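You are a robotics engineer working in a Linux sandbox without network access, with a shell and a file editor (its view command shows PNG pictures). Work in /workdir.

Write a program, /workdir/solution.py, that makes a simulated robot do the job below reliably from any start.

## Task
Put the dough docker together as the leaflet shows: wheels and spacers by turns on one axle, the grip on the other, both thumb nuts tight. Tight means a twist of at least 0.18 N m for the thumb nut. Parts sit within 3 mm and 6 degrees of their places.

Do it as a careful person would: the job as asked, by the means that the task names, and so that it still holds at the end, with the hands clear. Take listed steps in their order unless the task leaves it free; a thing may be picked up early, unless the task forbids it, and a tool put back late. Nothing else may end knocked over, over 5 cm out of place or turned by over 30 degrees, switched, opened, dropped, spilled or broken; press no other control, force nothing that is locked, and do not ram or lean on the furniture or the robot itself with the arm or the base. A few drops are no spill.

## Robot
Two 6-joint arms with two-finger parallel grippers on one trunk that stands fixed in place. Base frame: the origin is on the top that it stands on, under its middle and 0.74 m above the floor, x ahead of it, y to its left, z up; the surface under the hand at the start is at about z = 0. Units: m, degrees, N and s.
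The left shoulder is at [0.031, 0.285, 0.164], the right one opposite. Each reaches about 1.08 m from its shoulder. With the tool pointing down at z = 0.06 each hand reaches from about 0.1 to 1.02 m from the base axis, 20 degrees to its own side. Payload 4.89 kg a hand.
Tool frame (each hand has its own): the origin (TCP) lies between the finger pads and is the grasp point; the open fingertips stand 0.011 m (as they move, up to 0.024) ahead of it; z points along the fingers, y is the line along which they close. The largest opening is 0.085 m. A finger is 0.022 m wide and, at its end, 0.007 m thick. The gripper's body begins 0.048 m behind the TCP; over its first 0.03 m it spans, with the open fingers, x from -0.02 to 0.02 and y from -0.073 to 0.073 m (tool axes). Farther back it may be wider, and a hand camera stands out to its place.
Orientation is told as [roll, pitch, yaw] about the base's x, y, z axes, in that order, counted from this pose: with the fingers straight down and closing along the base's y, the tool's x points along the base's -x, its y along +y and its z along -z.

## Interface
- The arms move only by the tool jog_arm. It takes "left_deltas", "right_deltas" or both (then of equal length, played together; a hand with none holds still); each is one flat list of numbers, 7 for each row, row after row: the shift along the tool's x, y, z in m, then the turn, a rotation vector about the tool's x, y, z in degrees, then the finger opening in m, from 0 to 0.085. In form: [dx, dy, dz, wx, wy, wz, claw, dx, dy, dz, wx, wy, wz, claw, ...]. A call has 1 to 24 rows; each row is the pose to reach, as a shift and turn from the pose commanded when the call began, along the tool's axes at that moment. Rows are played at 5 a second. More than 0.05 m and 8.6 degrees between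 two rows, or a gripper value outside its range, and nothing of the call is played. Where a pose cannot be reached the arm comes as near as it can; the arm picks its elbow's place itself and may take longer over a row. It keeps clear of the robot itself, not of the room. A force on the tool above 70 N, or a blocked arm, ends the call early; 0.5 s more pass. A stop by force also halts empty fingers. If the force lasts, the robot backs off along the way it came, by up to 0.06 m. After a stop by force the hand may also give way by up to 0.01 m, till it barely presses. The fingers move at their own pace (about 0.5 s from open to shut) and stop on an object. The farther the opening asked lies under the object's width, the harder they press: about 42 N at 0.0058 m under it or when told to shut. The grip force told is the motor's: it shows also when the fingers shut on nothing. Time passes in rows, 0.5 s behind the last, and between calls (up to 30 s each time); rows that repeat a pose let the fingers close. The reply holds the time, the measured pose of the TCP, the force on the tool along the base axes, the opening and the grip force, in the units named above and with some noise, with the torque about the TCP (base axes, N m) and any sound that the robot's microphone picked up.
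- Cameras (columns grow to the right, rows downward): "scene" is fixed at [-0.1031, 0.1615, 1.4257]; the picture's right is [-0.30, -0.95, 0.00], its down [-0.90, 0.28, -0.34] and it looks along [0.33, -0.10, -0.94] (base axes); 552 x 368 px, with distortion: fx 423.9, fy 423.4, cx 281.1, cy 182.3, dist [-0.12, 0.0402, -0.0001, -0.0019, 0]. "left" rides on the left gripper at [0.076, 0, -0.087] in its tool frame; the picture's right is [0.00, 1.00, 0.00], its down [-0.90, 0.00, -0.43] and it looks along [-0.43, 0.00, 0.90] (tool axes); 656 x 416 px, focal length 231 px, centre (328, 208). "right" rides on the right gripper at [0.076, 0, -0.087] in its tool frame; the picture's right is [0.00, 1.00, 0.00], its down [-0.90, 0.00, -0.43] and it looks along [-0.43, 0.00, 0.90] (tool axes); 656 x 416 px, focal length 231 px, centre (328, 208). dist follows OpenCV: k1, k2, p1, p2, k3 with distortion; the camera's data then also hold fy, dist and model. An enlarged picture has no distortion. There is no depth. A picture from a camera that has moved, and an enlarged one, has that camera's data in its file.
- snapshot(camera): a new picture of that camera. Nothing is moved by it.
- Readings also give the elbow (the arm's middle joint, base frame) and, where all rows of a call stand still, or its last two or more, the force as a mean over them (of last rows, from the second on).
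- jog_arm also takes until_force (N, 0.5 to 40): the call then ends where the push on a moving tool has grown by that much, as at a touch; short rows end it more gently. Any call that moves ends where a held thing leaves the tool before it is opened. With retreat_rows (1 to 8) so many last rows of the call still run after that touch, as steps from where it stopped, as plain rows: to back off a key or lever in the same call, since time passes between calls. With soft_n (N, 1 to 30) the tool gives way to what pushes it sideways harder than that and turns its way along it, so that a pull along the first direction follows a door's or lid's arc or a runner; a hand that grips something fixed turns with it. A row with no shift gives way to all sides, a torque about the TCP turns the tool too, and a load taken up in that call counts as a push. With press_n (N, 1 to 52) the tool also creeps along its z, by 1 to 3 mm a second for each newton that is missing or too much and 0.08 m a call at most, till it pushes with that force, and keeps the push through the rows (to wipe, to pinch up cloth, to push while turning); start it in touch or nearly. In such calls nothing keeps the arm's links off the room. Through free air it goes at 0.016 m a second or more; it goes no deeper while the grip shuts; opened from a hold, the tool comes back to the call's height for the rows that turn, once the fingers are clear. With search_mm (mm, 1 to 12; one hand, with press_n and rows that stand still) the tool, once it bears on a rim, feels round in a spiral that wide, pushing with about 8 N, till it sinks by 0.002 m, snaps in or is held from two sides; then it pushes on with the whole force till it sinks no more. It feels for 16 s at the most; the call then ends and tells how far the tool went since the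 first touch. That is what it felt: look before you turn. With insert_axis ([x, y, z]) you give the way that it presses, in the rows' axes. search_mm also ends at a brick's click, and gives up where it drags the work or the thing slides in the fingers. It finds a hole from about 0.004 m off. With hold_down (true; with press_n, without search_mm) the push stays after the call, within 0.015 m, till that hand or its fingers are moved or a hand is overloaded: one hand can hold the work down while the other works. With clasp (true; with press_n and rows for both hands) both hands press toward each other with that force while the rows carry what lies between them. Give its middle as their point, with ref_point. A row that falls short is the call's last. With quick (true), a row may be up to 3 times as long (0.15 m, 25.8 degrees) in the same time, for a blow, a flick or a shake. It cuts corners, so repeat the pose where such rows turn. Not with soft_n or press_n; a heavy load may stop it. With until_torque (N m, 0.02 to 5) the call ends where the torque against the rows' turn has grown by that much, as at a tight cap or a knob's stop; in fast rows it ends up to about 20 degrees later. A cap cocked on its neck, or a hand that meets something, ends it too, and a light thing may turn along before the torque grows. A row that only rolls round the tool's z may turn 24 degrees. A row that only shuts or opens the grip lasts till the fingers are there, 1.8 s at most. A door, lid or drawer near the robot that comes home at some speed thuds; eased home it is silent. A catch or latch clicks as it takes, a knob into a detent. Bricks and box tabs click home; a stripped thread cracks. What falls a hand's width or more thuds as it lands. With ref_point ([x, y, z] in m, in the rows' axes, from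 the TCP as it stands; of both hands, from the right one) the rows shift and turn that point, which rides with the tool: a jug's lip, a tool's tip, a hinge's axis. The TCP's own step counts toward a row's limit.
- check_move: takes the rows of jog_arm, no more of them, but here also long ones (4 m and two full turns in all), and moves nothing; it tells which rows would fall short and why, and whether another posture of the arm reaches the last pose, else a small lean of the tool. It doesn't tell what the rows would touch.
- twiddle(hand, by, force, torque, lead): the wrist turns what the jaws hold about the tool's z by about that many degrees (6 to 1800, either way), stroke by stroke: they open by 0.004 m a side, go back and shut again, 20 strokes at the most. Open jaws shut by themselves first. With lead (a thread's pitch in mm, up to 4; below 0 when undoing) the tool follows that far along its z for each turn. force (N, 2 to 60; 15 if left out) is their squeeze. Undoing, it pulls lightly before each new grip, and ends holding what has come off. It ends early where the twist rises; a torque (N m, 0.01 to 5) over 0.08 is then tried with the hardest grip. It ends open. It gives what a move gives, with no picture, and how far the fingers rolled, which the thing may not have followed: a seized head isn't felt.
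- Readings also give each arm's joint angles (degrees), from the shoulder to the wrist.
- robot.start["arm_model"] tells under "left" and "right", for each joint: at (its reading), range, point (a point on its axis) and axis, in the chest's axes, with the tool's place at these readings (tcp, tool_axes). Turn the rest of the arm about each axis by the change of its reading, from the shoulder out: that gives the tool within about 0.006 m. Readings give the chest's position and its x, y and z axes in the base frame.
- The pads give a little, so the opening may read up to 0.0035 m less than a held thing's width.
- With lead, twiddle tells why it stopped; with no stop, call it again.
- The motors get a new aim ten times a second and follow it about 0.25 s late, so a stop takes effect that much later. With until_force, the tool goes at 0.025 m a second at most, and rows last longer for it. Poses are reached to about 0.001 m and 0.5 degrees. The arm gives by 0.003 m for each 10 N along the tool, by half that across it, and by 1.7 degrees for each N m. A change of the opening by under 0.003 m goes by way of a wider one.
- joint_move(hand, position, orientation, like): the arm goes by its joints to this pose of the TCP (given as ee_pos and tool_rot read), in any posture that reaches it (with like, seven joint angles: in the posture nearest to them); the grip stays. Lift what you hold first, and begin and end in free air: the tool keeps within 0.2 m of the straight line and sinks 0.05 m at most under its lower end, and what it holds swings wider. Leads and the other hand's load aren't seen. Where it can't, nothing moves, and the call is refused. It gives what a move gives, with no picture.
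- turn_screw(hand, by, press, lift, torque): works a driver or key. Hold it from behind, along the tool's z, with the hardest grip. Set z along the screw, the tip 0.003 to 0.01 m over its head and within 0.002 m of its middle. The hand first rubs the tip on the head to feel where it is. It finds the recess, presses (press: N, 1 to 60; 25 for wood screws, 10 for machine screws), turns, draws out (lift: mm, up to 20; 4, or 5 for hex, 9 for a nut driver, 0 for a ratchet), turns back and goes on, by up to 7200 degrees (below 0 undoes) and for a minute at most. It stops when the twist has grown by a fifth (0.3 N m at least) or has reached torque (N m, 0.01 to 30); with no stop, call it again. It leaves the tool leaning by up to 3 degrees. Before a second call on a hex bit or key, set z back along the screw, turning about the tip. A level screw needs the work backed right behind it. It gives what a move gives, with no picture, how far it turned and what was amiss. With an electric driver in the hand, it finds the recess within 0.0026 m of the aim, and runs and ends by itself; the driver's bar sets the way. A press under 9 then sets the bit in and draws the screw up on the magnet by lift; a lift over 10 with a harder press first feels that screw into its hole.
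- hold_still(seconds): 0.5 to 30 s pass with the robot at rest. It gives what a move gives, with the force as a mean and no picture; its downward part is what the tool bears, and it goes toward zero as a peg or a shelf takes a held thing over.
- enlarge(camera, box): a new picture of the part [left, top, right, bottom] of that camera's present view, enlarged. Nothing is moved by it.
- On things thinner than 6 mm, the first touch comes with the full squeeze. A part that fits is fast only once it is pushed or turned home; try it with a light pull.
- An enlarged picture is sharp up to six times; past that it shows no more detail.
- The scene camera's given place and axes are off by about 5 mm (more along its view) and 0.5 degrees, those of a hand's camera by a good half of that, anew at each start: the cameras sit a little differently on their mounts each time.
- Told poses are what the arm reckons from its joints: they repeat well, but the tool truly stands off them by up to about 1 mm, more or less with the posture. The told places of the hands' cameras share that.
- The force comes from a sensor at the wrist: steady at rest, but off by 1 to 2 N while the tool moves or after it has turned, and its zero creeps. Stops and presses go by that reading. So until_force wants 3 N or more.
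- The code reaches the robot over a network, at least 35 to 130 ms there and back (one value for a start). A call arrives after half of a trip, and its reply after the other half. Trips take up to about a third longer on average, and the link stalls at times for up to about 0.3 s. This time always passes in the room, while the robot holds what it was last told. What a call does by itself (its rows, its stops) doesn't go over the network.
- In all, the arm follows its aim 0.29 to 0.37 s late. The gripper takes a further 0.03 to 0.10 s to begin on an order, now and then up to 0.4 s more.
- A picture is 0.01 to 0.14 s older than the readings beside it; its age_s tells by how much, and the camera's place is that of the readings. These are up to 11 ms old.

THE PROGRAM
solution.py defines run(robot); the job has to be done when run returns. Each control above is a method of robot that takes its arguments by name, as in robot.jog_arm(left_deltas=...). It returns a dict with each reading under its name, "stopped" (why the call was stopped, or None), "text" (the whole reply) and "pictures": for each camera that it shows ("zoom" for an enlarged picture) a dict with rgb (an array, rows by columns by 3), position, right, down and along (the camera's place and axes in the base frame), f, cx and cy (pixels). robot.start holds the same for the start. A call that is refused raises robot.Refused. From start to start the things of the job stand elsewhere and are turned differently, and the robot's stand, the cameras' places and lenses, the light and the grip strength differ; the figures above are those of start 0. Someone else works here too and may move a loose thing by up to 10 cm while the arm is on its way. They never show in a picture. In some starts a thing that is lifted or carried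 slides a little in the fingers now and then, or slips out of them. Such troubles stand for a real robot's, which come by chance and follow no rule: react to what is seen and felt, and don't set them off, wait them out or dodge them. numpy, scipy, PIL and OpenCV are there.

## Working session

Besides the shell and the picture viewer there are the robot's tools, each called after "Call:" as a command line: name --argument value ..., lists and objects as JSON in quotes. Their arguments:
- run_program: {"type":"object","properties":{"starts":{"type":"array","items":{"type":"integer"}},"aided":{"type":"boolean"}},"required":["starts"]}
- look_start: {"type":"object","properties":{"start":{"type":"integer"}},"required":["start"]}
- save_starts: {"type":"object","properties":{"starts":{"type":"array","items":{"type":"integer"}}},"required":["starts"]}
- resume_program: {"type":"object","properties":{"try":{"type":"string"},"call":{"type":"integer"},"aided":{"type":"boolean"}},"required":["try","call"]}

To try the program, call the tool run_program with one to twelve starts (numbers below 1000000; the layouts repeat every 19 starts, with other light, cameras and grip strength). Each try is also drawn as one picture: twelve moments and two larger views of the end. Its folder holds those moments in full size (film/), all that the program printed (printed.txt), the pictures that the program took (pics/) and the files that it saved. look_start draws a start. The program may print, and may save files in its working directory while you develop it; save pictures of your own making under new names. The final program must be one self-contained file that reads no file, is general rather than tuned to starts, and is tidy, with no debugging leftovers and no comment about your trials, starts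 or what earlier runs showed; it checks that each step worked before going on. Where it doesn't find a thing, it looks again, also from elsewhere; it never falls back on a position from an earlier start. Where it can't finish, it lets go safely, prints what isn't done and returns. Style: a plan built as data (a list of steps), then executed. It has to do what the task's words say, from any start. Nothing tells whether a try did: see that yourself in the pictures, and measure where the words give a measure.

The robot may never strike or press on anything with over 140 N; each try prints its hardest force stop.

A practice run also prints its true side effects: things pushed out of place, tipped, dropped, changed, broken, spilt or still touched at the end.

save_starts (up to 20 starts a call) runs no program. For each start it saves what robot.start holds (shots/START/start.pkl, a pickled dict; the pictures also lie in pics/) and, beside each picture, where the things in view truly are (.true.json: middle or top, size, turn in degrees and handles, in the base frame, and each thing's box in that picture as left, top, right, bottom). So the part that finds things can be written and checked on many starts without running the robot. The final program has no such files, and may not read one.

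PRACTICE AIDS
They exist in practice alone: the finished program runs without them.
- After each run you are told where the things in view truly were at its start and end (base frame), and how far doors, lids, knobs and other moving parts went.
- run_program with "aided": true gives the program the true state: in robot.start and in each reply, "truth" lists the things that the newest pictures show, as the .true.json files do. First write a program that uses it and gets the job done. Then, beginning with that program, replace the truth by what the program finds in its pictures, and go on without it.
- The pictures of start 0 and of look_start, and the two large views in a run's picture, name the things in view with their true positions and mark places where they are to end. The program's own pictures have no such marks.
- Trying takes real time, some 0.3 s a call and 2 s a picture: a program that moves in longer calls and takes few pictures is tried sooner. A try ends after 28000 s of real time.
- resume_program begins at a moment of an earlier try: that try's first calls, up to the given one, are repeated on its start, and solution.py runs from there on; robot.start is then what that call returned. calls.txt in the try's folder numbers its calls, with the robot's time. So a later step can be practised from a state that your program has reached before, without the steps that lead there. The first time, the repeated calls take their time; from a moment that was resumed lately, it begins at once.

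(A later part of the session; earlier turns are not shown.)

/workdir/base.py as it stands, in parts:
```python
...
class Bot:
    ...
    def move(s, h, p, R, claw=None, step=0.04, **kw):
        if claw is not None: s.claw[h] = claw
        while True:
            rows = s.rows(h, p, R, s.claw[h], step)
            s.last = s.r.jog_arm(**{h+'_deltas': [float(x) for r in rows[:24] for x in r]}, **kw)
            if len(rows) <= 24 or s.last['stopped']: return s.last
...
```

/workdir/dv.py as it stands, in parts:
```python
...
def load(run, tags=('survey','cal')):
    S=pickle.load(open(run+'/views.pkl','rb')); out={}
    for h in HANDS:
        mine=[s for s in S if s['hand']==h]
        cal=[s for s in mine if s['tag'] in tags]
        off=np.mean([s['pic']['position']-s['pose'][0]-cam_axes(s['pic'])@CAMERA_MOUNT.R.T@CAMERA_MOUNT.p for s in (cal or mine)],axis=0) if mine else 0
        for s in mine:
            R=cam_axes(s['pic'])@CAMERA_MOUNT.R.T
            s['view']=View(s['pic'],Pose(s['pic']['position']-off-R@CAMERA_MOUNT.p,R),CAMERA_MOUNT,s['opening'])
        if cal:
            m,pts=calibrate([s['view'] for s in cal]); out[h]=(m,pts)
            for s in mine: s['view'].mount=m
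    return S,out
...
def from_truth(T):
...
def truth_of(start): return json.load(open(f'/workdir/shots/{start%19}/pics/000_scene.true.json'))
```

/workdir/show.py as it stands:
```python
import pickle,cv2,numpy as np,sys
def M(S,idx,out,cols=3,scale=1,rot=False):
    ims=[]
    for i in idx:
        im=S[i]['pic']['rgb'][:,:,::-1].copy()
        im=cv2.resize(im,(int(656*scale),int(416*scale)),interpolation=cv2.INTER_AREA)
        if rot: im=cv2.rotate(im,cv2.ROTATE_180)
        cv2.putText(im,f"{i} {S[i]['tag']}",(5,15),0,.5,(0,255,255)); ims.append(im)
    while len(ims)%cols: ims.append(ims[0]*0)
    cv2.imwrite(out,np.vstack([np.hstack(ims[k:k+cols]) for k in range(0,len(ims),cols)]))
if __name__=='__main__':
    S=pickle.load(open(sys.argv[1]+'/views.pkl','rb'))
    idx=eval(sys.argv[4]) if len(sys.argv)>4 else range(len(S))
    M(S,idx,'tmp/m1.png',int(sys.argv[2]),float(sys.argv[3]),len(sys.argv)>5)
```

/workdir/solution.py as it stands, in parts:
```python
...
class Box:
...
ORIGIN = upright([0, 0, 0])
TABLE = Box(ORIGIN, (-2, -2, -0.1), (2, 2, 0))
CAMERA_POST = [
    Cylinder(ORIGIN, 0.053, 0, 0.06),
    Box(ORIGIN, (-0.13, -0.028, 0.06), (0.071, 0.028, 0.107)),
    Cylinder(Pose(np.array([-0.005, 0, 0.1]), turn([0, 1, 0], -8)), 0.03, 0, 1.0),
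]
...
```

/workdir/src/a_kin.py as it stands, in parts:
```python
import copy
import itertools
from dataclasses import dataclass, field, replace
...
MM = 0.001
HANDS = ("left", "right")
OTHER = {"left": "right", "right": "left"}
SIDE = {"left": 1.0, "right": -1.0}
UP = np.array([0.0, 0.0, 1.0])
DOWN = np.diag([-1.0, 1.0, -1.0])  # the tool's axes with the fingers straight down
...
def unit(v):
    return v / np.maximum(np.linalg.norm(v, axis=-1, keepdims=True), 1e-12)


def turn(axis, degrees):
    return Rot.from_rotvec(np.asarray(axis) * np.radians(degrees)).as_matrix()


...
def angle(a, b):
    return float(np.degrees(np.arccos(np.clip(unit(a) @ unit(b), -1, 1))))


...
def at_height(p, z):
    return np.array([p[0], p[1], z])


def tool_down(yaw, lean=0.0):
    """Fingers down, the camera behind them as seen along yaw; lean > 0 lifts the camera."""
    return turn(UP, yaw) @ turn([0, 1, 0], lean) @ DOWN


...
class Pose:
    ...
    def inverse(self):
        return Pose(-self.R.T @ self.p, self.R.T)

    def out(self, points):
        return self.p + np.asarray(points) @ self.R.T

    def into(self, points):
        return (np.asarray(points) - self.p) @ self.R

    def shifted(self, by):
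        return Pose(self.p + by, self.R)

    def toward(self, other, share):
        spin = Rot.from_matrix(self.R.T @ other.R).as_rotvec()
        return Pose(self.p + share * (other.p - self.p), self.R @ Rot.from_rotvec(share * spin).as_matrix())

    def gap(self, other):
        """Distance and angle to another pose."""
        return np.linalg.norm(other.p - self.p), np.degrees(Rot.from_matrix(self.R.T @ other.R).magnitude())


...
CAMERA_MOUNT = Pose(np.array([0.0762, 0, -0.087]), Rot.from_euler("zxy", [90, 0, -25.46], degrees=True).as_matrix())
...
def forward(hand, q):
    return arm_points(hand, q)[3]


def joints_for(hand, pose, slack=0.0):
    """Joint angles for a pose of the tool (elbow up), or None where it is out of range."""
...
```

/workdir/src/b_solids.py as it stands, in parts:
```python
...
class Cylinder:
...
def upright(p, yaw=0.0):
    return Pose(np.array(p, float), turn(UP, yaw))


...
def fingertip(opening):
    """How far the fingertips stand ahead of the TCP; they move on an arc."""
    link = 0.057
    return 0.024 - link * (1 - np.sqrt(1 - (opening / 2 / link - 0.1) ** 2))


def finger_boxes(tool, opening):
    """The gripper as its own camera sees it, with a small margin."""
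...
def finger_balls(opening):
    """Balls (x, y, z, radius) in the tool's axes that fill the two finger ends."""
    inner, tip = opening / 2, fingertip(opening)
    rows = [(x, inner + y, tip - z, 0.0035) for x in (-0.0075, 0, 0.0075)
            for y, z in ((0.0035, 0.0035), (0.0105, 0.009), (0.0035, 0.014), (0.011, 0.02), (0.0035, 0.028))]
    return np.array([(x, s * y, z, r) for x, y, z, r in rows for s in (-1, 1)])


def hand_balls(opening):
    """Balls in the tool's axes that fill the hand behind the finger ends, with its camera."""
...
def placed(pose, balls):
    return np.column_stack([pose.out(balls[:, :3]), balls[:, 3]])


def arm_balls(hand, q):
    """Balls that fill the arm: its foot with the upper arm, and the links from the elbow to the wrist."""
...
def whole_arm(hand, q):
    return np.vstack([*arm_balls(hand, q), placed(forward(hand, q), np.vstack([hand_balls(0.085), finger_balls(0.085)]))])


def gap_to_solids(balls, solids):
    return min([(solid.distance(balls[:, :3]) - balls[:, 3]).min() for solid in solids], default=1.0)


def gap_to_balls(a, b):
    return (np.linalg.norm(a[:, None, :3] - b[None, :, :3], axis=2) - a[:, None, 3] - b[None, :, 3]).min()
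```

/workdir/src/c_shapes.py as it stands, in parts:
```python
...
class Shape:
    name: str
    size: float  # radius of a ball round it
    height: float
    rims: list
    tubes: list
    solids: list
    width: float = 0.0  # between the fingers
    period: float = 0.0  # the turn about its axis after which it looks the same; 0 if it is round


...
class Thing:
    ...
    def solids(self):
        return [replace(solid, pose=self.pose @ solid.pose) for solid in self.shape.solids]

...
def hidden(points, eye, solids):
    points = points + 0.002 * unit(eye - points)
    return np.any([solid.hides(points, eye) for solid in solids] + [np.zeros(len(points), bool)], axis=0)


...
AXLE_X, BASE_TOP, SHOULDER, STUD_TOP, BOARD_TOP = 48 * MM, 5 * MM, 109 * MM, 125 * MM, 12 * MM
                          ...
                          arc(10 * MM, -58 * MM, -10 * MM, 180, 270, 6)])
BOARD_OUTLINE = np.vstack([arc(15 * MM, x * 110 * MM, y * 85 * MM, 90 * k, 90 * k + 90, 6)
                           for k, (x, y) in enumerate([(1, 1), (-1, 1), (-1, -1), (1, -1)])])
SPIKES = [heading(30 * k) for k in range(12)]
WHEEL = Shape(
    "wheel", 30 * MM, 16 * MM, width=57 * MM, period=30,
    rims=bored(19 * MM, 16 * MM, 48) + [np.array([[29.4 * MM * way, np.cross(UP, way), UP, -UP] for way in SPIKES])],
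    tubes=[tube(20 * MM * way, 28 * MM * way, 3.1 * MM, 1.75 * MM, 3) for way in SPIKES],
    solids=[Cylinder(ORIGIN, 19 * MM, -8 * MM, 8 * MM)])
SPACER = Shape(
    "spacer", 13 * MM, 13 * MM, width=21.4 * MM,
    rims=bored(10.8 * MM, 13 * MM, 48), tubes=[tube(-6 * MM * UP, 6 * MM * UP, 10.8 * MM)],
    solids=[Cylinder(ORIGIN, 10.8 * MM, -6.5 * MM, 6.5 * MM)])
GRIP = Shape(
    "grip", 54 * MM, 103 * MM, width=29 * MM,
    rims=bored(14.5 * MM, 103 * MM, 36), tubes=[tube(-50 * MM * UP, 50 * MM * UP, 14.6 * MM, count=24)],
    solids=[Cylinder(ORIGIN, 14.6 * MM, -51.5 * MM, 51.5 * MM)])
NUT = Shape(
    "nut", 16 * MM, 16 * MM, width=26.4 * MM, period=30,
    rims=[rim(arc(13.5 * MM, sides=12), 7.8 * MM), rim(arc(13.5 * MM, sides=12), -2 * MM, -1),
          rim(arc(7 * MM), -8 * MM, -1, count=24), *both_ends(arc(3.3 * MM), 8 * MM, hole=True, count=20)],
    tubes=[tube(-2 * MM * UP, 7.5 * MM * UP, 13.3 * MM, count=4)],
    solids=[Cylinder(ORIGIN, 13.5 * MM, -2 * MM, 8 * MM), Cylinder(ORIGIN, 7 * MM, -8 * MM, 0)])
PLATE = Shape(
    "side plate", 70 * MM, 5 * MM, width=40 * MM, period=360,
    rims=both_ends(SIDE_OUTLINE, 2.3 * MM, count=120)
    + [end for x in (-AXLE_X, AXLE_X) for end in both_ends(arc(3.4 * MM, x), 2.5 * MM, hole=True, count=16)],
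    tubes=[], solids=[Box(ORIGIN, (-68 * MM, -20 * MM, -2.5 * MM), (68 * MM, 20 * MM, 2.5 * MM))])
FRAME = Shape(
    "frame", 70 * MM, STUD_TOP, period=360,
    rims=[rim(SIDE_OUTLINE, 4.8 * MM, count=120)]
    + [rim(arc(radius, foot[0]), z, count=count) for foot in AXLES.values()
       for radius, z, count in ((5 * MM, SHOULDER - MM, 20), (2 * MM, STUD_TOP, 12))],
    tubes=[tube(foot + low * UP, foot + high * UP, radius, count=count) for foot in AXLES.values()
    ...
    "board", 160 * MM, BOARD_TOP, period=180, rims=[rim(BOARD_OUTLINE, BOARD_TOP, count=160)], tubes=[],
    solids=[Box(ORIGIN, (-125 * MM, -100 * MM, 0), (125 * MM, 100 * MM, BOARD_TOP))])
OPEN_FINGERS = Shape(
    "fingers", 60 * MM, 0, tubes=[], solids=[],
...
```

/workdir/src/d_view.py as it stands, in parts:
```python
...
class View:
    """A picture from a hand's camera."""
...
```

```bash
cd /workdir; python - <<'E'
s=open('src/c_shapes.py').read()
s=s.replace('''    solids: list
    width''','''    solids: list
    fringe: list = field(default_factory=list)  # solids that are in the way of others, but hide none of its own edges
    width''')
s=s.replace("for solid in self.shape.solids]","for solid in self.shape.solids + self.shape.fringe]")
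s=s.replace("solids=[Cylinder(ORIGIN, 19 * MM, -8 * MM, 8 * MM)])","solids=[Cylinder(ORIGIN, 19 * MM, -8 * MM, 8 * MM)], fringe=[Cylinder(ORIGIN, 29.5 * MM, -2.5 * MM, 2.5 * MM)])")
s=s.replace('''OPEN_FINGERS =''','''PEG_BOARD = replace(  # the board that has a peg, and two rails for the side plate
    BOARD, period=360, fringe=[Cylinder(upright([55 * MM, 0, 0]), 5.5 * MM, 0, 37 * MM)]
    + [Box(upright([x * MM, 85 * MM, 0]), (-5 * MM, -27 * MM, 0), (5 * MM, 27 * MM, 24 * MM)) for x in (-35, 5)])
OPEN_FINGERS =''')
open('src/c_shapes.py','w').write(s)
E
cat > src/g_arms.py <<'E'


# ---------------------------------------------------------------- moving the arms

WIDE, SHUT = 0.085, 0.0
ROWS_PER_CALL = 24


class Setback(Exception):
    """A step did not go as planned; it may be tried again."""


def along_line(start, end, step=0.04):
    distance, degrees = start.gap(end)
    count = int(max(1, np.ceil(distance / step), np.ceil(degrees / 8)))
    return [start.toward(end, k / count) for k in range(1, count + 1)]


def along_joints(hand, start, end, count=1):
    """At least count poses, each a row's length from the last, on which the joints turn evenly."""
    first, last = joints_for(hand, start, 10), joints_for(hand, end)
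    while first is not None and last is not None:
        poses = [forward(hand, q) for q in np.linspace(first, last, count + 1)]
        longest = np.max([np.divide(a.gap(b), (0.042, 8.0)) for a, b in zip(poses, poses[1:])])
        if longest <= 1:
            return poses[1:]
        count = int(np.ceil(count * longest))
    return None


class Arms:
    """The two arms with their cameras, told by poses in the base frame."""

    def __init__(self, robot):
        self.robot = robot
        self.readings = robot.hold_still(seconds=0.5)
        self.claw = {hand: WIDE for hand in HANDS}
        self.mount = {hand: CAMERA_MOUNT for hand in HANDS}
        self.offsets = {hand: [] for hand in HANDS}

    def read(self, hand, name):
        return np.array(self.readings[f"{hand}_{name}"], float)

    def pose(self, hand):
        return Pose(self.read(hand, "ee_pos"), Rot.from_euler("xyz", self.read(hand, "tool_rot"), degrees=True).as_matrix() @ DOWN)

    def joints(self, hand):
        return np.delete(self.read(hand, "joint angles"), 2)

    def opening(self, hand):
        return float(self.read(hand, "opening"))

    def rows(self, hand, start, poses):
        steps = [start.inverse() @ pose for pose in poses]
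        return [float(x) for step in steps for x in (*step.p, *Rot.from_matrix(step.R).as_rotvec(degrees=True), self.claw[hand])]

    def play(self, paths, **options):
        """Move one hand or both through equally many poses; returns why they were stopped, if they were."""
        for k in range(0, len(next(iter(paths.values()))), ROWS_PER_CALL):
            deltas = {f"{hand}_deltas": self.rows(hand, path[k - 1] if k else self.pose(hand), path[k:k + ROWS_PER_CALL])
                      for hand, path in paths.items()}
            self.readings = self.robot.jog_arm(**deltas, **options)
            if self.readings["stopped"]:
                return self.readings["stopped"]
        return None

    def follow(self, hand, path):
        """Move through free air, and come to rest."""
        stop = self.play({hand: path + path[-1:]})
        if stop:
            raise Setback(f"the {hand} hand was stopped: {stop}")

    def line(self, hand, goal, step=0.04):
        self.follow(hand, along_line(self.pose(hand), goal, step))

    def feel(self, hand, goal, force, step=0.005):
        """Move slowly toward a pose; returns whether a touch ended the move."""
        return bool(self.play({hand: along_line(self.pose(hand), goal, step) + [goal]}, until_force=force))

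    def set_claw(self, hand, opening):
        self.claw[hand] = opening
        self.play({hand: [self.pose(hand)]})

    def reaches(self, hand, poses):
        """Whether the robot, too, finds that the hand gets to these poses one after the other."""
        reply = self.robot.check_move(**{f"{hand}_deltas": self.rows(hand, self.pose(hand), poses)})
        return not reply.get(f"{hand} hand would fall short")

    def view(self, hand, points=None):
        """A picture from the hand's camera, enlarged so far that it still holds the points."""
        if points is None:
            picture = self.robot.snapshot(camera=hand)["pictures"][hand]
        else:
            whole = self.robot.start["pictures"][hand]
            size, local = np.array(whole["rgb"].shape[1::-1]), (self.pose(hand) @ self.mount[hand]).into(points)
            pixels = np.clip(size / 2 + whole["f"] * local[:, :2] / np.maximum(local[:, 2:], 0.01), 0, size)
            half = size / 2 * np.clip((np.ptp(pixels, axis=0) / size).max(), 0.2, 1)
            centre = np.clip((pixels.min(axis=0) + pixels.max(axis=0)) / 2, half, size - half)
            box = [int(round(x)) for x in (*(centre - half), *(centre + half))]
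            picture = self.robot.enlarge(camera=hand, box=box)["pictures"]["zoom"]
        axes = Rot.from_matrix(np.column_stack([picture["right"], picture["down"], picture["along"]])).as_matrix()
        tool = Pose(np.array(picture["position"]), axes) @ CAMERA_MOUNT.inverse()
        self.offsets[hand].append(self.pose(hand).p - tool.p)  # the camera's told place is off by a fixed shift
        return View(picture, tool.shifted(np.median(self.offsets[hand], axis=0)), self.mount[hand], self.opening(hand))
E
cat > src/h_plan.py <<'E'


# ---------------------------------------------------------------- choosing poses and ways that are clear

PARK = {hand: Pose(np.array([0.37, 0.47 * SIDE[hand], 0.28]), tool_down(0, 10)) for hand in HANDS}
FINGER_MARGIN, HAND_MARGIN, ARM_MARGIN, SELF_MARGIN = 0.0012, 0.005, 0.015, 0.02
AMPLE = 0.012  # more room than this is no better
APPROACH = 0.045
HOVER = STUD_TOP + 0.012  # the height of a part's underside before it is lowered


@dataclass
class Hold:
    """Where the fingers go on a part: the height on its axis, how far their tips pass it, and the opening on the way."""
    height: float
    depths: tuple
    opening: float


HOLDS = {WHEEL: Hold(0, (6 * MM, 5 * MM, 4 * MM, 3 * MM), 72 * MM), SPACER: Hold(0, (8 * MM, 6 * MM, 4.5 * MM, 3 * MM), 35 * MM),
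         GRIP: Hold(36 * MM, (10 * MM, 8 * MM, 6 * MM), 44 * MM), NUT: Hold(3 * MM, (6 * MM, 4.5 * MM, 3 * MM), 40 * MM),
         PLATE: Hold(0, (5.5 * MM, 3.5 * MM, 1.2 * MM), 54 * MM)}


def load_balls(held):
    """Balls in the tool's axes that fill a held part."""
    shape = held.shape
    if shape is PLATE:
        rows = [(x, y, 0, 0.004) for x in np.linspace(-0.064, 0.064, 9) for y in (-0.016, 0.016)]
    elif shape is GRIP:
        rows = [(0, 0, z, 0.0147) for z in np.linspace(-0.038, 0.038, 5)]
    else:
        rows = [(*((shape.width - shape.height) / 2 * way), shape.height / 2) for way in SPIKES]
    return placed(held.pose, np.array(rows))


class Space:
    """The room that one arm has among solids, with the other arm at rest."""

    def __init__(self, hand, solids, other_joints):
        self.hand, self.solids, self.other = hand, solids, whole_arm(OTHER[hand], other_joints)

    def finger_room(self, pose, openings):
        balls = placed(pose, np.vstack([finger_balls(opening) for opening in openings]))
        return gap_to_solids(balls, self.solids) - FINGER_MARGIN

    def room(self, poses, opening, held=None):
        """The least clearance beyond the margins at any of the poses; below 0 if one is blocked or out of reach."""
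        riding = [hand_balls(opening) + [0, 0, 0, HAND_MARGIN], finger_balls(opening) + [0, 0, 0, FINGER_MARGIN]]
        riding = np.vstack(riding + ([load_balls(held)] if held else []))
        moving, least = [], 1.0
        for pose in poses:
            q = joints_for(self.hand, pose)
            if q is None:
                return -1.0
            (near, far), hand = arm_balls(self.hand, q), placed(pose, riding)
            moving += [near[3:], far + [0, 0, 0, ARM_MARGIN], hand]
            least = min(least, gap_to_balls(np.vstack([far[-5:], hand]), near) - HAND_MARGIN,
                        gap_to_balls(np.vstack([near, far, hand]), self.other) - SELF_MARGIN)
        return min(least, gap_to_solids(np.vstack(moving), self.solids))

    def way(self, start, goal, opening, held=None):
        """Rows from one pose to another: direct if there is room, else over the top; None if there is no way."""
        wanted = min(AMPLE, self.room([start], opening, held), self.room([goal], opening, held)) - MM
        ways = []
        for height in (0.0, 0.12, 0.18, 0.25, 0.32):
            up, over = (Pose(at_height(end.p, max(end.p[2], height)), end.R) for end in (start, goal))
            for stops in ([], [Pose(np.array([0.3, 0.1 * SIDE[self.hand], max(height, 0.25)]), tool_down(0))]):
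                legs = [along_joints(self.hand, a, b) for a, b in zip([up] + stops, stops + [over])]
                if None not in legs:
                    ways.append(along_line(start, up)[height <= start.p[2]:] + sum(legs, []) + along_line(over, goal)[height <= goal.p[2]:])
        for path in sorted(ways, key=len):
            fine = [a.toward(b, share) for a, b in zip([start] + path, path) for share in (0.33, 0.67, 1)]
            middle = [pose for pose in fine if min(np.linalg.norm(pose.p - end.p) for end in (start, goal)) > 0.04]
            if self.room(fine, opening, held) >= wanted and (not middle or self.room(middle, opening, held) >= 0.7 * AMPLE):
                return path
        return None


def effort(hand, joints, pose):
    """About how many seconds it takes to get to a pose, or None if it is out of reach."""
    q = joints_for(hand, pose)
    if q is None:
        return None
    start = forward(hand, joints)
    return max(np.linalg.norm(pose.p - start.p) / 0.2, np.abs(q - joints).max() / 40, start.gap(pose)[1] / 40)


def cramp(room):
    """The cost of having little room."""
    return 6 * (1 - min(room, AMPLE) / AMPLE) ** 2


def cheapest(options, surcharge):
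    """Yield options (cost, choice) by their whole cost; surcharge gives an extra cost and a result, or None."""
    waiting = []
    for cost, choice in sorted((option for option in options if option[0] is not None), key=lambda option: option[0]) + [(np.inf, None)]:
        while waiting and waiting[0][0] <= cost:
            yield heapq.heappop(waiting)[::2]
        priced = surcharge(choice) if choice else None
        if priced:
            heapq.heappush(waiting, (cost + priced[0], id(choice), priced[1]))


def backed_off(tool, distance):
    return tool.shifted(-distance * tool.R[:, 2])


def lookouts(space, joints, target, points, opening, held=None, unlike=()):
    """Poses of the tool from which its camera sees the points round a target, from another side than the earlier views."""
    options = []
    for yaw, lean, distance in itertools.product(range(-180, 180, 15), (0, -25, 25, 50), (0.085, 0.13, 0.18, 0.23)):
        for x, y in ((0.076, 0), (0.076, 0.05), (0.076, -0.05), (0.0, 0), (0.13, 0)):
            R = tool_down(yaw, lean)
            pose = Pose(target - R @ [x, y, distance], R)
            sight = pose.out(CAMERA_MOUNT.p) - target
            if all(angle(sight, view.camera.p - target) > 24 for view in unlike):
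                seconds = effort(space.hand, joints, pose)
                options.append((seconds and seconds + 22 * distance + angle(sight, UP) / 12 + abs(lean) / 25, pose))

    def surcharge(pose):
        room = space.room([pose], opening, held)
        if room < AMPLE:
            return None
        camera = pose @ CAMERA_MOUNT
        local = camera.into(points)
        screens = finger_boxes(pose, opening) + space.solids + (Thing(held.shape, pose @ held.pose).solids() if held else [])
        lost = hidden(points, camera.p, screens) | np.any(np.abs(local[:, :2]) > local[:, 2:] * [1.3, 0.85], axis=1)
        return 12 * lost.mean(), pose

    return (pose for _, pose in cheapest(options, surcharge))


def grasps(space, joints, thing, bonus):
    """Poses of the tool for taking a part, each with its cost and the part as it then lies in the hand."""
    shape, hold, options = thing.shape, HOLDS[thing.shape], []
    spins = (0, 180) if shape is PLATE else range(15, 360, 30) if shape.period else range(0, 360, 15)
    for part in ways_up(thing):
        for spin, lean in itertools.product(spins, range(-90, 91, 15)):
            tool = part @ Pose(hold.height * UP, tool_down(spin, lean))
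            seconds = effort(space.hand, joints, tool) if angle(tool.R[:, 2], -UP) < 62 else None
            options.append((seconds and 0.4 * seconds + abs(lean) / 7 + (lean < 0), (part, tool, lean)))

    def surcharge(choice):
        part, tool, lean = choice
        for depth in hold.depths:
            pose = backed_off(tool, fingertip(shape.width) - depth)
            if space.finger_room(pose, (shape.width, (shape.width + hold.opening) / 2, hold.opening)) >= 0:
                break
        else:
            return None
        held = Thing(shape, pose.inverse() @ part)
        own = gap_to_solids(placed(pose, hand_balls(shape.width)), thing.solids())
        if min(own, space.room([backed_off(pose, back) for back in np.linspace(0, APPROACH, 5)], hold.opening)) < 0:
            return None
        if space.room([pose.shifted(rise * UP) for rise in (0.01, 0.03, 0.06, 0.1)], shape.width) < 0:
            return None
        extra = bonus(held, lean)
        if extra is None:
            return None
        aside = min(space.room([backed_off(pose, 0.006).shifted(0.006 * UP)], hold.opening), 0.006)
        return extra + cramp(2 * aside) + 500 * (hold.depths[0] - depth), (pose, held)

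    return cheapest(options, surcharge)


def ways_up(thing):
    """The poses of a part with z at an end that may go on top; a round part gets its y level."""
    pose = thing.pose
    if not thing.shape.period and angle(thing.axis, UP) % 180 > 1:
        level = unit(np.cross(UP, thing.axis))
        pose = Pose(pose.p, np.column_stack([np.cross(level, thing.axis), level, thing.axis]))
    if thing.shape is NUT:
        return [pose]
    return [end for end in (pose, pose @ Pose(np.zeros(3), turn([1, 0, 0], 180))) if end.R[2, 2] > -0.3]


def tool_for(held, place, bottom):
    """The pose of the tool that has the held part upright over a place, its underside at a height."""
    return Pose(at_height(place.p, bottom + held.shape.height / 2), place.R) @ held.pose.inverse()


def settings(space, joints, held, place, seat):
    """Ways to lower a held part on its place: the cost, the place turned to suit, and how low its underside can be taken."""
    shape = held.shape
    turned = [Pose(place.p, turn(UP, spin) @ place.R) for spin in ((0,) if shape is PLATE else range(0, 360, 15))]
    options = [(effort(space.hand, joints, tool_for(held, place, HOVER)), place) for place in turned]
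    opening = shape.width + 0.01

    def surcharge(place):
        lowest = HOVER
        for bottom in np.linspace(SHOULDER + 0.005, seat, max(2, int((SHOULDER - seat) / 0.005))):
            tool = tool_for(held, place, bottom)
            if space.room([tool, backed_off(tool, APPROACH / 2), backed_off(tool, APPROACH)], opening) < 0:
                break
            lowest = bottom
        room = space.room([tool_for(held, place, HOVER)], shape.width)
        if lowest > max(seat + MM, SHOULDER - 0.012) or room < 0:
            return None
        return cramp(room) + 30 * (lowest - seat), (place, lowest)

    return cheapest(options, surcharge)
E
sed -i 's/^import itertools/import heapq\nimport itertools/' src/a_kin.py
cat >> dv.py <<'E'
def leaflet_solids(T):
    L=[t for t in T if 'leaflet' in t['name']][0]
    P=upright(at_height(L['centre'],0),L['yaw']+90)
    slope=np.degrees(np.arctan2(.265,.193))
    return [Box(P@Pose(np.array([-.0965,0,0]),turn([0,1,0],-slope)),(0,-.21,-.1),(.33,.21,0)),Box(P,(.0965,-2,0),(1,2,2))]
def true_world(T):
    things=from_truth(T)
    boards=[t for t in things if t.shape is BOARD]
    for b in boards:
        if b.pose.p[1]<0: b.shape=PEG_BOARD
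        b.pose=b.pose@upright([0,0,0],0)
    return things
E
python - <<'E'
import sys; sys.path.insert(0,'/workdir')
from dv import *
T=truth_of(0)['things']
print([t for t in T if 'board' in t['name']])
E
```

```text
[{'name': 'drying board', 'centre': [0.339, 0.255, 0.006], 'size': [0.2, 0.25, 0.012], 'yaw': -94.0, 'tilt': 0, 'foot_top_z': [0.0, 0.012], 'box': [182, 179, 249, 251]}, {'name': 'drying board', 'centre': [0.355, -0.18, 0.019], 'size': [0.2, 0.25, 0.037], 'yaw': -90.0, 'tilt': 0, 'foot_top_z': [0.0, 0.037], 'box': [295, 142, 369, 219]}]
```

```bash
cd /workdir; df -h . | tail -1; du -sh runs; python - <<'E'
s=open('src/c_shapes.py').read()
s=s.replace("x * 110 * MM, y * 85 * MM","x * 85 * MM, y * 110 * MM").replace("(-125 * MM, -100 * MM, 0), (125 * MM, 100 * MM, BOARD_TOP)","(-100 * MM, -125 * MM, 0), (100 * MM, 125 * MM, BOARD_TOP)")
open('src/c_shapes.py','w').write(s)
E
cat > exp5.py <<'E'
import pickle, time
NAMES={'spiked wheel':WHEEL,'spacer':SPACER,'thumb nut':NUT,'wooden grip':GRIP,'side plate':PLATE,'docker frame':FRAME,'drying board':BOARD}
SURVEY=[(.40,.22,.30,0,0),(.38,.20,.24,55,0),(.38,.20,.24,-55,0),(.34,.14,.23,0,-15),(.28,.15,.27,0,22),(.36,.32,.25,0,22)]
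def run(robot):
    S=[]; T={}
    class R:
        def __getattr__(s,k): return getattr(robot,k)
        def snapshot(s,**k): s.got=robot.snapshot(**k); return s.got
        def enlarge(s,**k): s.got=robot.enlarge(**k); return s.got
    r=R(); arms=Arms(r)
    def shoot(h,tag,points=None,**info):
        v=arms.view(h,points); pic=dict(list(r.got['pictures'].values())[0]); pic['rgb']=cv2.imencode('.png',pic['rgb'])[1]
        P=arms.pose(h); S.append(dict(tag=tag,hand=h,pic=pic,pose=(P.p,P.R),opening=arms.opening(h),**info))
        for t in r.got.get('truth') or []: T[(t['name'],tuple(np.round(t['centre'],2)))]=t
    for t in robot.start['truth']: T[(t['name'],tuple(np.round(t['centre'],2)))]=t
    def both(goals):
        n=max(len(along_joints(h,arms.pose(h),goals[h])) for h in HANDS)
        stop=arms.play({h:along_joints(h,arms.pose(h),goals[h],n)+[goals[h]] for h in HANDS})
        if stop: print(stop)
    for x,y,z,yaw,lean in SURVEY:
        both({h:Pose(np.array([x,y*SIDE[h],z]),tool_down(yaw*SIDE[h],lean)) for h in HANDS})
        for h in HANDS: shoot(h,'survey')
    both(PARK)
    things=[]; fixed=[TABLE]+CAMERA_POST
    for t in T.values():
        if 'leaflet' in t['name']:
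            P=upright(at_height(t['centre'],0),t['yaw']+90)
            fixed+=[Box(P@Pose(np.array([-.0965,0,0]),turn([0,1,0],-54)),(0,-.21,-.1),(.33,.21,0)),Box(P,(.0965,-2,0),(1,2,2))]
        sh=NAMES.get(t['name'])
        if sh:
            c=np.array(t['centre'],float)
            if sh in (FRAME,BOARD): c[2]=0
            P=upright(c,t['yaw'])
            if sh is GRIP and t['tilt']>45: P=Pose(c,turn(UP,t['yaw']+90)@turn([0,1,0],90))
            things.append((Thing(sh,P),t))
    cpu=0
    for h in HANDS:
        todo=[(th,t) for th,t in things if th.shape is not BOARD and (th.shape is FRAME or (th.pose.p[1]>0.03)==(h=='left'))]
        while todo:
            th,t=min(todo,key=lambda a:np.linalg.norm(a[0].pose.p-arms.pose(h).p)); todo.remove((th,t))
            every=Space(h,fixed+[s for o,_ in things for s in o.solids()],arms.joints(OTHER[h]))
            pts=th.pose.p+th.shape.size*np.array(SPIKES)+ (th.shape.height/2+.002)*UP*(t['tilt']<45)
            target=th.pose.p+(th.shape.height/2)*UP*(t['tilt']<45)
            box=th.pose.p+(th.shape.size+.01)*np.vstack([SPIKES,UP,-UP])
            if th.shape is FRAME: target=th.pose.p+.125*UP; pts=th.pose.out([[x,0,z] for x in(-.06,.06) for z in(.007,.128)]); box=th.pose.out([[x,y,z] for x in(-.075,.075) for y in (-.025,.025) for z in(0,.128)])
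            V=[]
            for k in range(2):
                t0=time.process_time()
                for P in lookouts(every,arms.joints(h),target,pts,WIDE,unlike=V):
                    path=every.way(arms.pose(h),P,WIDE)
                    if path and arms.reaches(h,[P]): break
                    print('skip',t['name'],bool(path),np.round(P.p,3))
                else: print('no lookout',t['name']); break
                cpu+=time.process_time()-t0
                try: arms.follow(h,path)
                except Setback as e: print(e)
                shoot(h,t['name'],box,truth=t)
                V.append(type('V',(),dict(camera=arms.pose(h)@CAMERA_MOUNT)))
        arms.follow(h,every.way(arms.pose(h),PARK[h],WIDE))
    S[0]['all']=list(T.values()); print('cpu',round(cpu,1),'clock',arms.readings['clock'])
    pickle.dump(S,open('views.pkl','wb'))
E
cat src/[a-w]_*.py exp5.py > solution.py
cat > t2.py <<'E'
from dv import *
for n in range(19):
    st=pickle.load(open(f'shots/{n}/start.pkl','rb')); T=truth_of(n)['things']
    sol=[TABLE]+CAMERA_POST+leaflet_solids(T)+[s for t in true_world(T) for s in t.solids()]
    cur={h:Pose(np.array(st[h+'_ee_pos']),Rot.from_euler('xyz',st[h+'_tool_rot'],degrees=True).as_matrix()@DOWN) for h in HANDS}
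    out=[]
    for g in [{h:Pose(np.array([x,y*SIDE[h],z]),tool_down(yaw*SIDE[h],lean)) for h in HANDS} for x,y,z,yaw,lean in [(.40,.22,.30,0,0),(.38,.20,.24,55,0),(.38,.20,.24,-55,0),(.34,.14,.23,0,-15),(.28,.15,.27,0,22),(.36,.32,.25,0,22)]]+[PARK]:
        k=max(len(along_joints(h,cur[h],g[h])) for h in HANDS); P={h:along_joints(h,cur[h],g[h],k) for h in HANDS}
        assert len(P['left'])==len(P['right'])
        out.append(min(Space(h,sol,joints_for(OTHER[h],P[OTHER[h]][i])).room([P[h][i]],WIDE) for h in HANDS for i in range(k))); cur=g
    print(n,np.round(np.array(out)*1000))
sp=Space('left',sol,joints_for('right',PARK['right'])); t=time.time()
th=[t for t in true_world(T) if t.shape is WHEEL][0]
P=next(lookouts(sp,joints_for('left',PARK['left']),th.pose.p,th.pose.p+.03*np.array(SPIKES)+.01*UP,WIDE)); print(P,time.time()-t); print(len(sp.way(PARK['left'],P,WIDE)),time.time()-t)
E
python t2.py
```

```text
/dev/vda        252G  1.6G   80G   2% /
189M	runs
0 [32. 94. 94. 94. 94. 94. 94.]
1 [50. 94. 94. 94. 94. 94. 88.]
2 [51. 62. 68. 71. 82. 46. 46.]
3 [90. 94. 94. 94. 94. 94. 94.]
4 [94. 94. 94. 94. 94. 94. 87.]
5 [ 8. 86. 88. 90. 94. 54. 13.]
6 [94. 94. 94. 94. 94. 94. 94.]
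7 [87. 94. 94. 94. 94. 94. 85.]
8 [94. 94. 94. 94. 94. 94. 94.]
9 [94. 94. 94. 94. 94. 94. 94.]
10 [94. 94. 94. 94. 94. 94. 83.]
11 [38. 94. 94. 94. 94. 94. 93.]
12 [34. 94. 94. 94. 94. 94. 92.]
13 [40. 94. 94. 94. 94. 94. 87.]
14 [88. 94. 94. 94. 94. 93. 80.]
15 [14. 94. 94. 91. 93. 94. 90.]
16 [87. 94. 94. 90. 93. 94. 94.]
17 [51. 94. 94. 94. 94. 94. 94.]
18 [94. 94. 94. 92. 94. 94. 89.]
Pose(p=array([0.3 , 0.46, 0.1 ]), R=array([[-0.97, -0.26,  0.  ],
       [-0.26,  0.97,  0.  ],
       [ 0.  ,  0.  , -1.  ]])) 0.7802352905273438Traceback (most recent call last):
  File "/workdir/t2.py", line 14, in <module>
    P=next(lookouts(sp,joints_for('left',PARK['left']),th.pose.p,th.pose.p+.03*np.array(SPIKES)+.01*UP,WIDE)); print(P,time.time()-t); print(len(sp.way(PARK['left'],P,WIDE)),time.time()-t)
                                                                                                                                                 ~~~~~~^^^^^^^^^^^^^^^^^^^^^
  File "/workdir/src/h_plan.py", line 71, in way
    ways.append(along_line(start, up)[height <= start.p[2]:] + sum(legs, []) + along_line(over, goal)[height <= goal.p[2]:])
                ~~~~~~~~~~~~~~~~~~~~~^^^^^^^^^^^^^^^^^^^^^^^
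TypeError: slice indices must be integers or None or have an __index__ method
```

```bash
cd /workdir; python - <<'E'
s=open('src/h_plan.py').read()
s=s.replace("""                    ways.append(along_line(start, up)[height <= start.p[2]:] + sum(legs, []) + along_line(over, goal)[height <= goal.p[2]:])
""","""                    ways.append(rise + sum(legs, []) + fall)
""").replace("""            for stops in ([],""","""            rise, fall = (along_line(a, b) if a.p[2] != b.p[2] else [] for a, b in ((start, up), (over, goal)))
            for stops in ([],""").replace("np.array([0.37, 0.47 * SIDE[hand], 0.28]), tool_down(0, 10))","np.array([0.35, 0.47 * SIDE[hand], 0.28]), tool_down(0))")
open('src/h_plan.py','w').write(s)
E
cat src/[a-w]_*.py exp5.py > solution.py; python t2.py | tail -8
```

```text
15 [14. 94. 94. 91. 93. 94. 59.]
16 [87. 94. 94. 90. 93. 94. 59.]
17 [51. 94. 94. 94. 94. 94. 59.]
18 [94. 94. 94. 92. 94. 94. 59.]
Pose(p=array([0.3 , 0.46, 0.1 ]), R=array([[-0.97, -0.26,  0.  ],
       [-0.26,  0.97,  0.  ],
       [ 0.  ,  0.  , -1.  ]])) 1.0712926387786865
5 1.1841087341308594
```

Call:
run_program --starts '[38]' --aided true

```text
start 38: the program ran to its end; ended at 106 s after 100 calls; force stops 0; side effects: none; picture: runs/011_start38/film.png
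truly, at the start (base frame, m): docker frame middle [0.251, 0.029, 0.063], turned -100.0 degrees; spiked wheel middle [0.293, 0.357, 0.02], turned 64.0 degrees; spacer middle [0.179, -0.15, 0.007], turned -137.0 degrees; spiked wheel middle [0.211, 0.171, 0.02], turned 73.0 degrees; spacer middle [0.3, -0.148, 0.019], turned 77.0 degrees; spiked wheel middle [0.39, 0.348, 0.02], turned -158.0 degrees; spacer middle [0.146, -0.092, 0.007], turned 116.0 degrees; spiked wheel middle [0.346, 0.178, 0.02], turned 5.0 degrees; wooden grip middle [0.326, -0.348, 0.014], turned -1.0 degrees; side plate middle [0.44, -0.165, 0.027], turned -90.0 degrees; thumb nut middle [0.382, -0.098, 0.02], turned -129.0 degrees; thumb nut middle [0.389, -0.145, 0.02], turned -78.0 degrees; dough docker leaflet middle [0.605, 0.03, 0.133], turned -90.0 degrees; drying board middle [0.339, 0.254, 0.006], turned -95.0 degrees; drying board middle [0.355, -0.18, 0.019], turned -90.0 degrees; rack foot middle [0.645, 0.45, 0.013], turned -90.0 degrees
truly, at the end (base frame, m): docker frame middle [0.251, 0.029, 0.063], turned -100.0 degrees; spiked wheel middle [0.293, 0.357, 0.02], turned 64.0 degrees; spacer middle [0.179, -0.15, 0.007], turned -137.0 degrees; spiked wheel middle [0.211, 0.171, 0.02], turned 73.0 degrees; spacer middle [0.3, -0.148, 0.019], turned 77.0 degrees; spiked wheel middle [0.39, 0.348, 0.02], turned -158.0 degrees; spacer middle [0.146, -0.092, 0.007], turned 116.0 degrees; spiked wheel middle [0.346, 0.178, 0.02], turned 5.0 degrees; wooden grip middle [0.326, -0.348, 0.014], turned -1.0 degrees; side plate middle [0.44, -0.165, 0.027], turned -90.0 degrees; thumb nut middle [0.382, -0.098, 0.02], turned -129.0 degrees; thumb nut middle [0.389, -0.145, 0.02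], turned -78.0 degrees; drying board middle [0.339, 0.254, 0.006], turned -95.0 degrees; rack foot middle [0.645, 0.45, 0.013], turned -90.0 degrees; drying board middle [0.355, -0.18, 0.019], turned -90.0 degrees
cpu 23.4 clock 105.5
```

```bash
cd /workdir; ls runs; cat runs/011_start38/printed.txt | tail; python - <<'E'
s=open('dv.py').read()
s=s.replace("""    S=pickle.load(open(run+'/views.pkl','rb')); out={}
""","""    S=pickle.load(open(run+'/views.pkl','rb')); out={}
    for s in S:
        if s['pic']['rgb'].ndim<3: s['pic']['rgb']=cv2.imdecode(s['pic']['rgb'],1)
""")
open('dv.py','w').write(s)
s=open('show.py').read()
s=s.replace("        im=S[i]['pic']['rgb'][:,:,::-1].copy()","        im=S[i]['pic']['rgb']; im=(cv2.imdecode(im,1) if im.ndim<3 else im)[:,:,::-1].copy()")
open('show.py','w').write(s)
E
python show.py runs/011_start38 6 0.42 'range(12,len(S))'
```

```text
002_start1
003_start0
004_start0
005_start7
006_start12
007_start12
008_start12
009_start12
010_start19
010_start20
010_start24
010_start26
011_start38
cpu 23.4 clock 105.5
```

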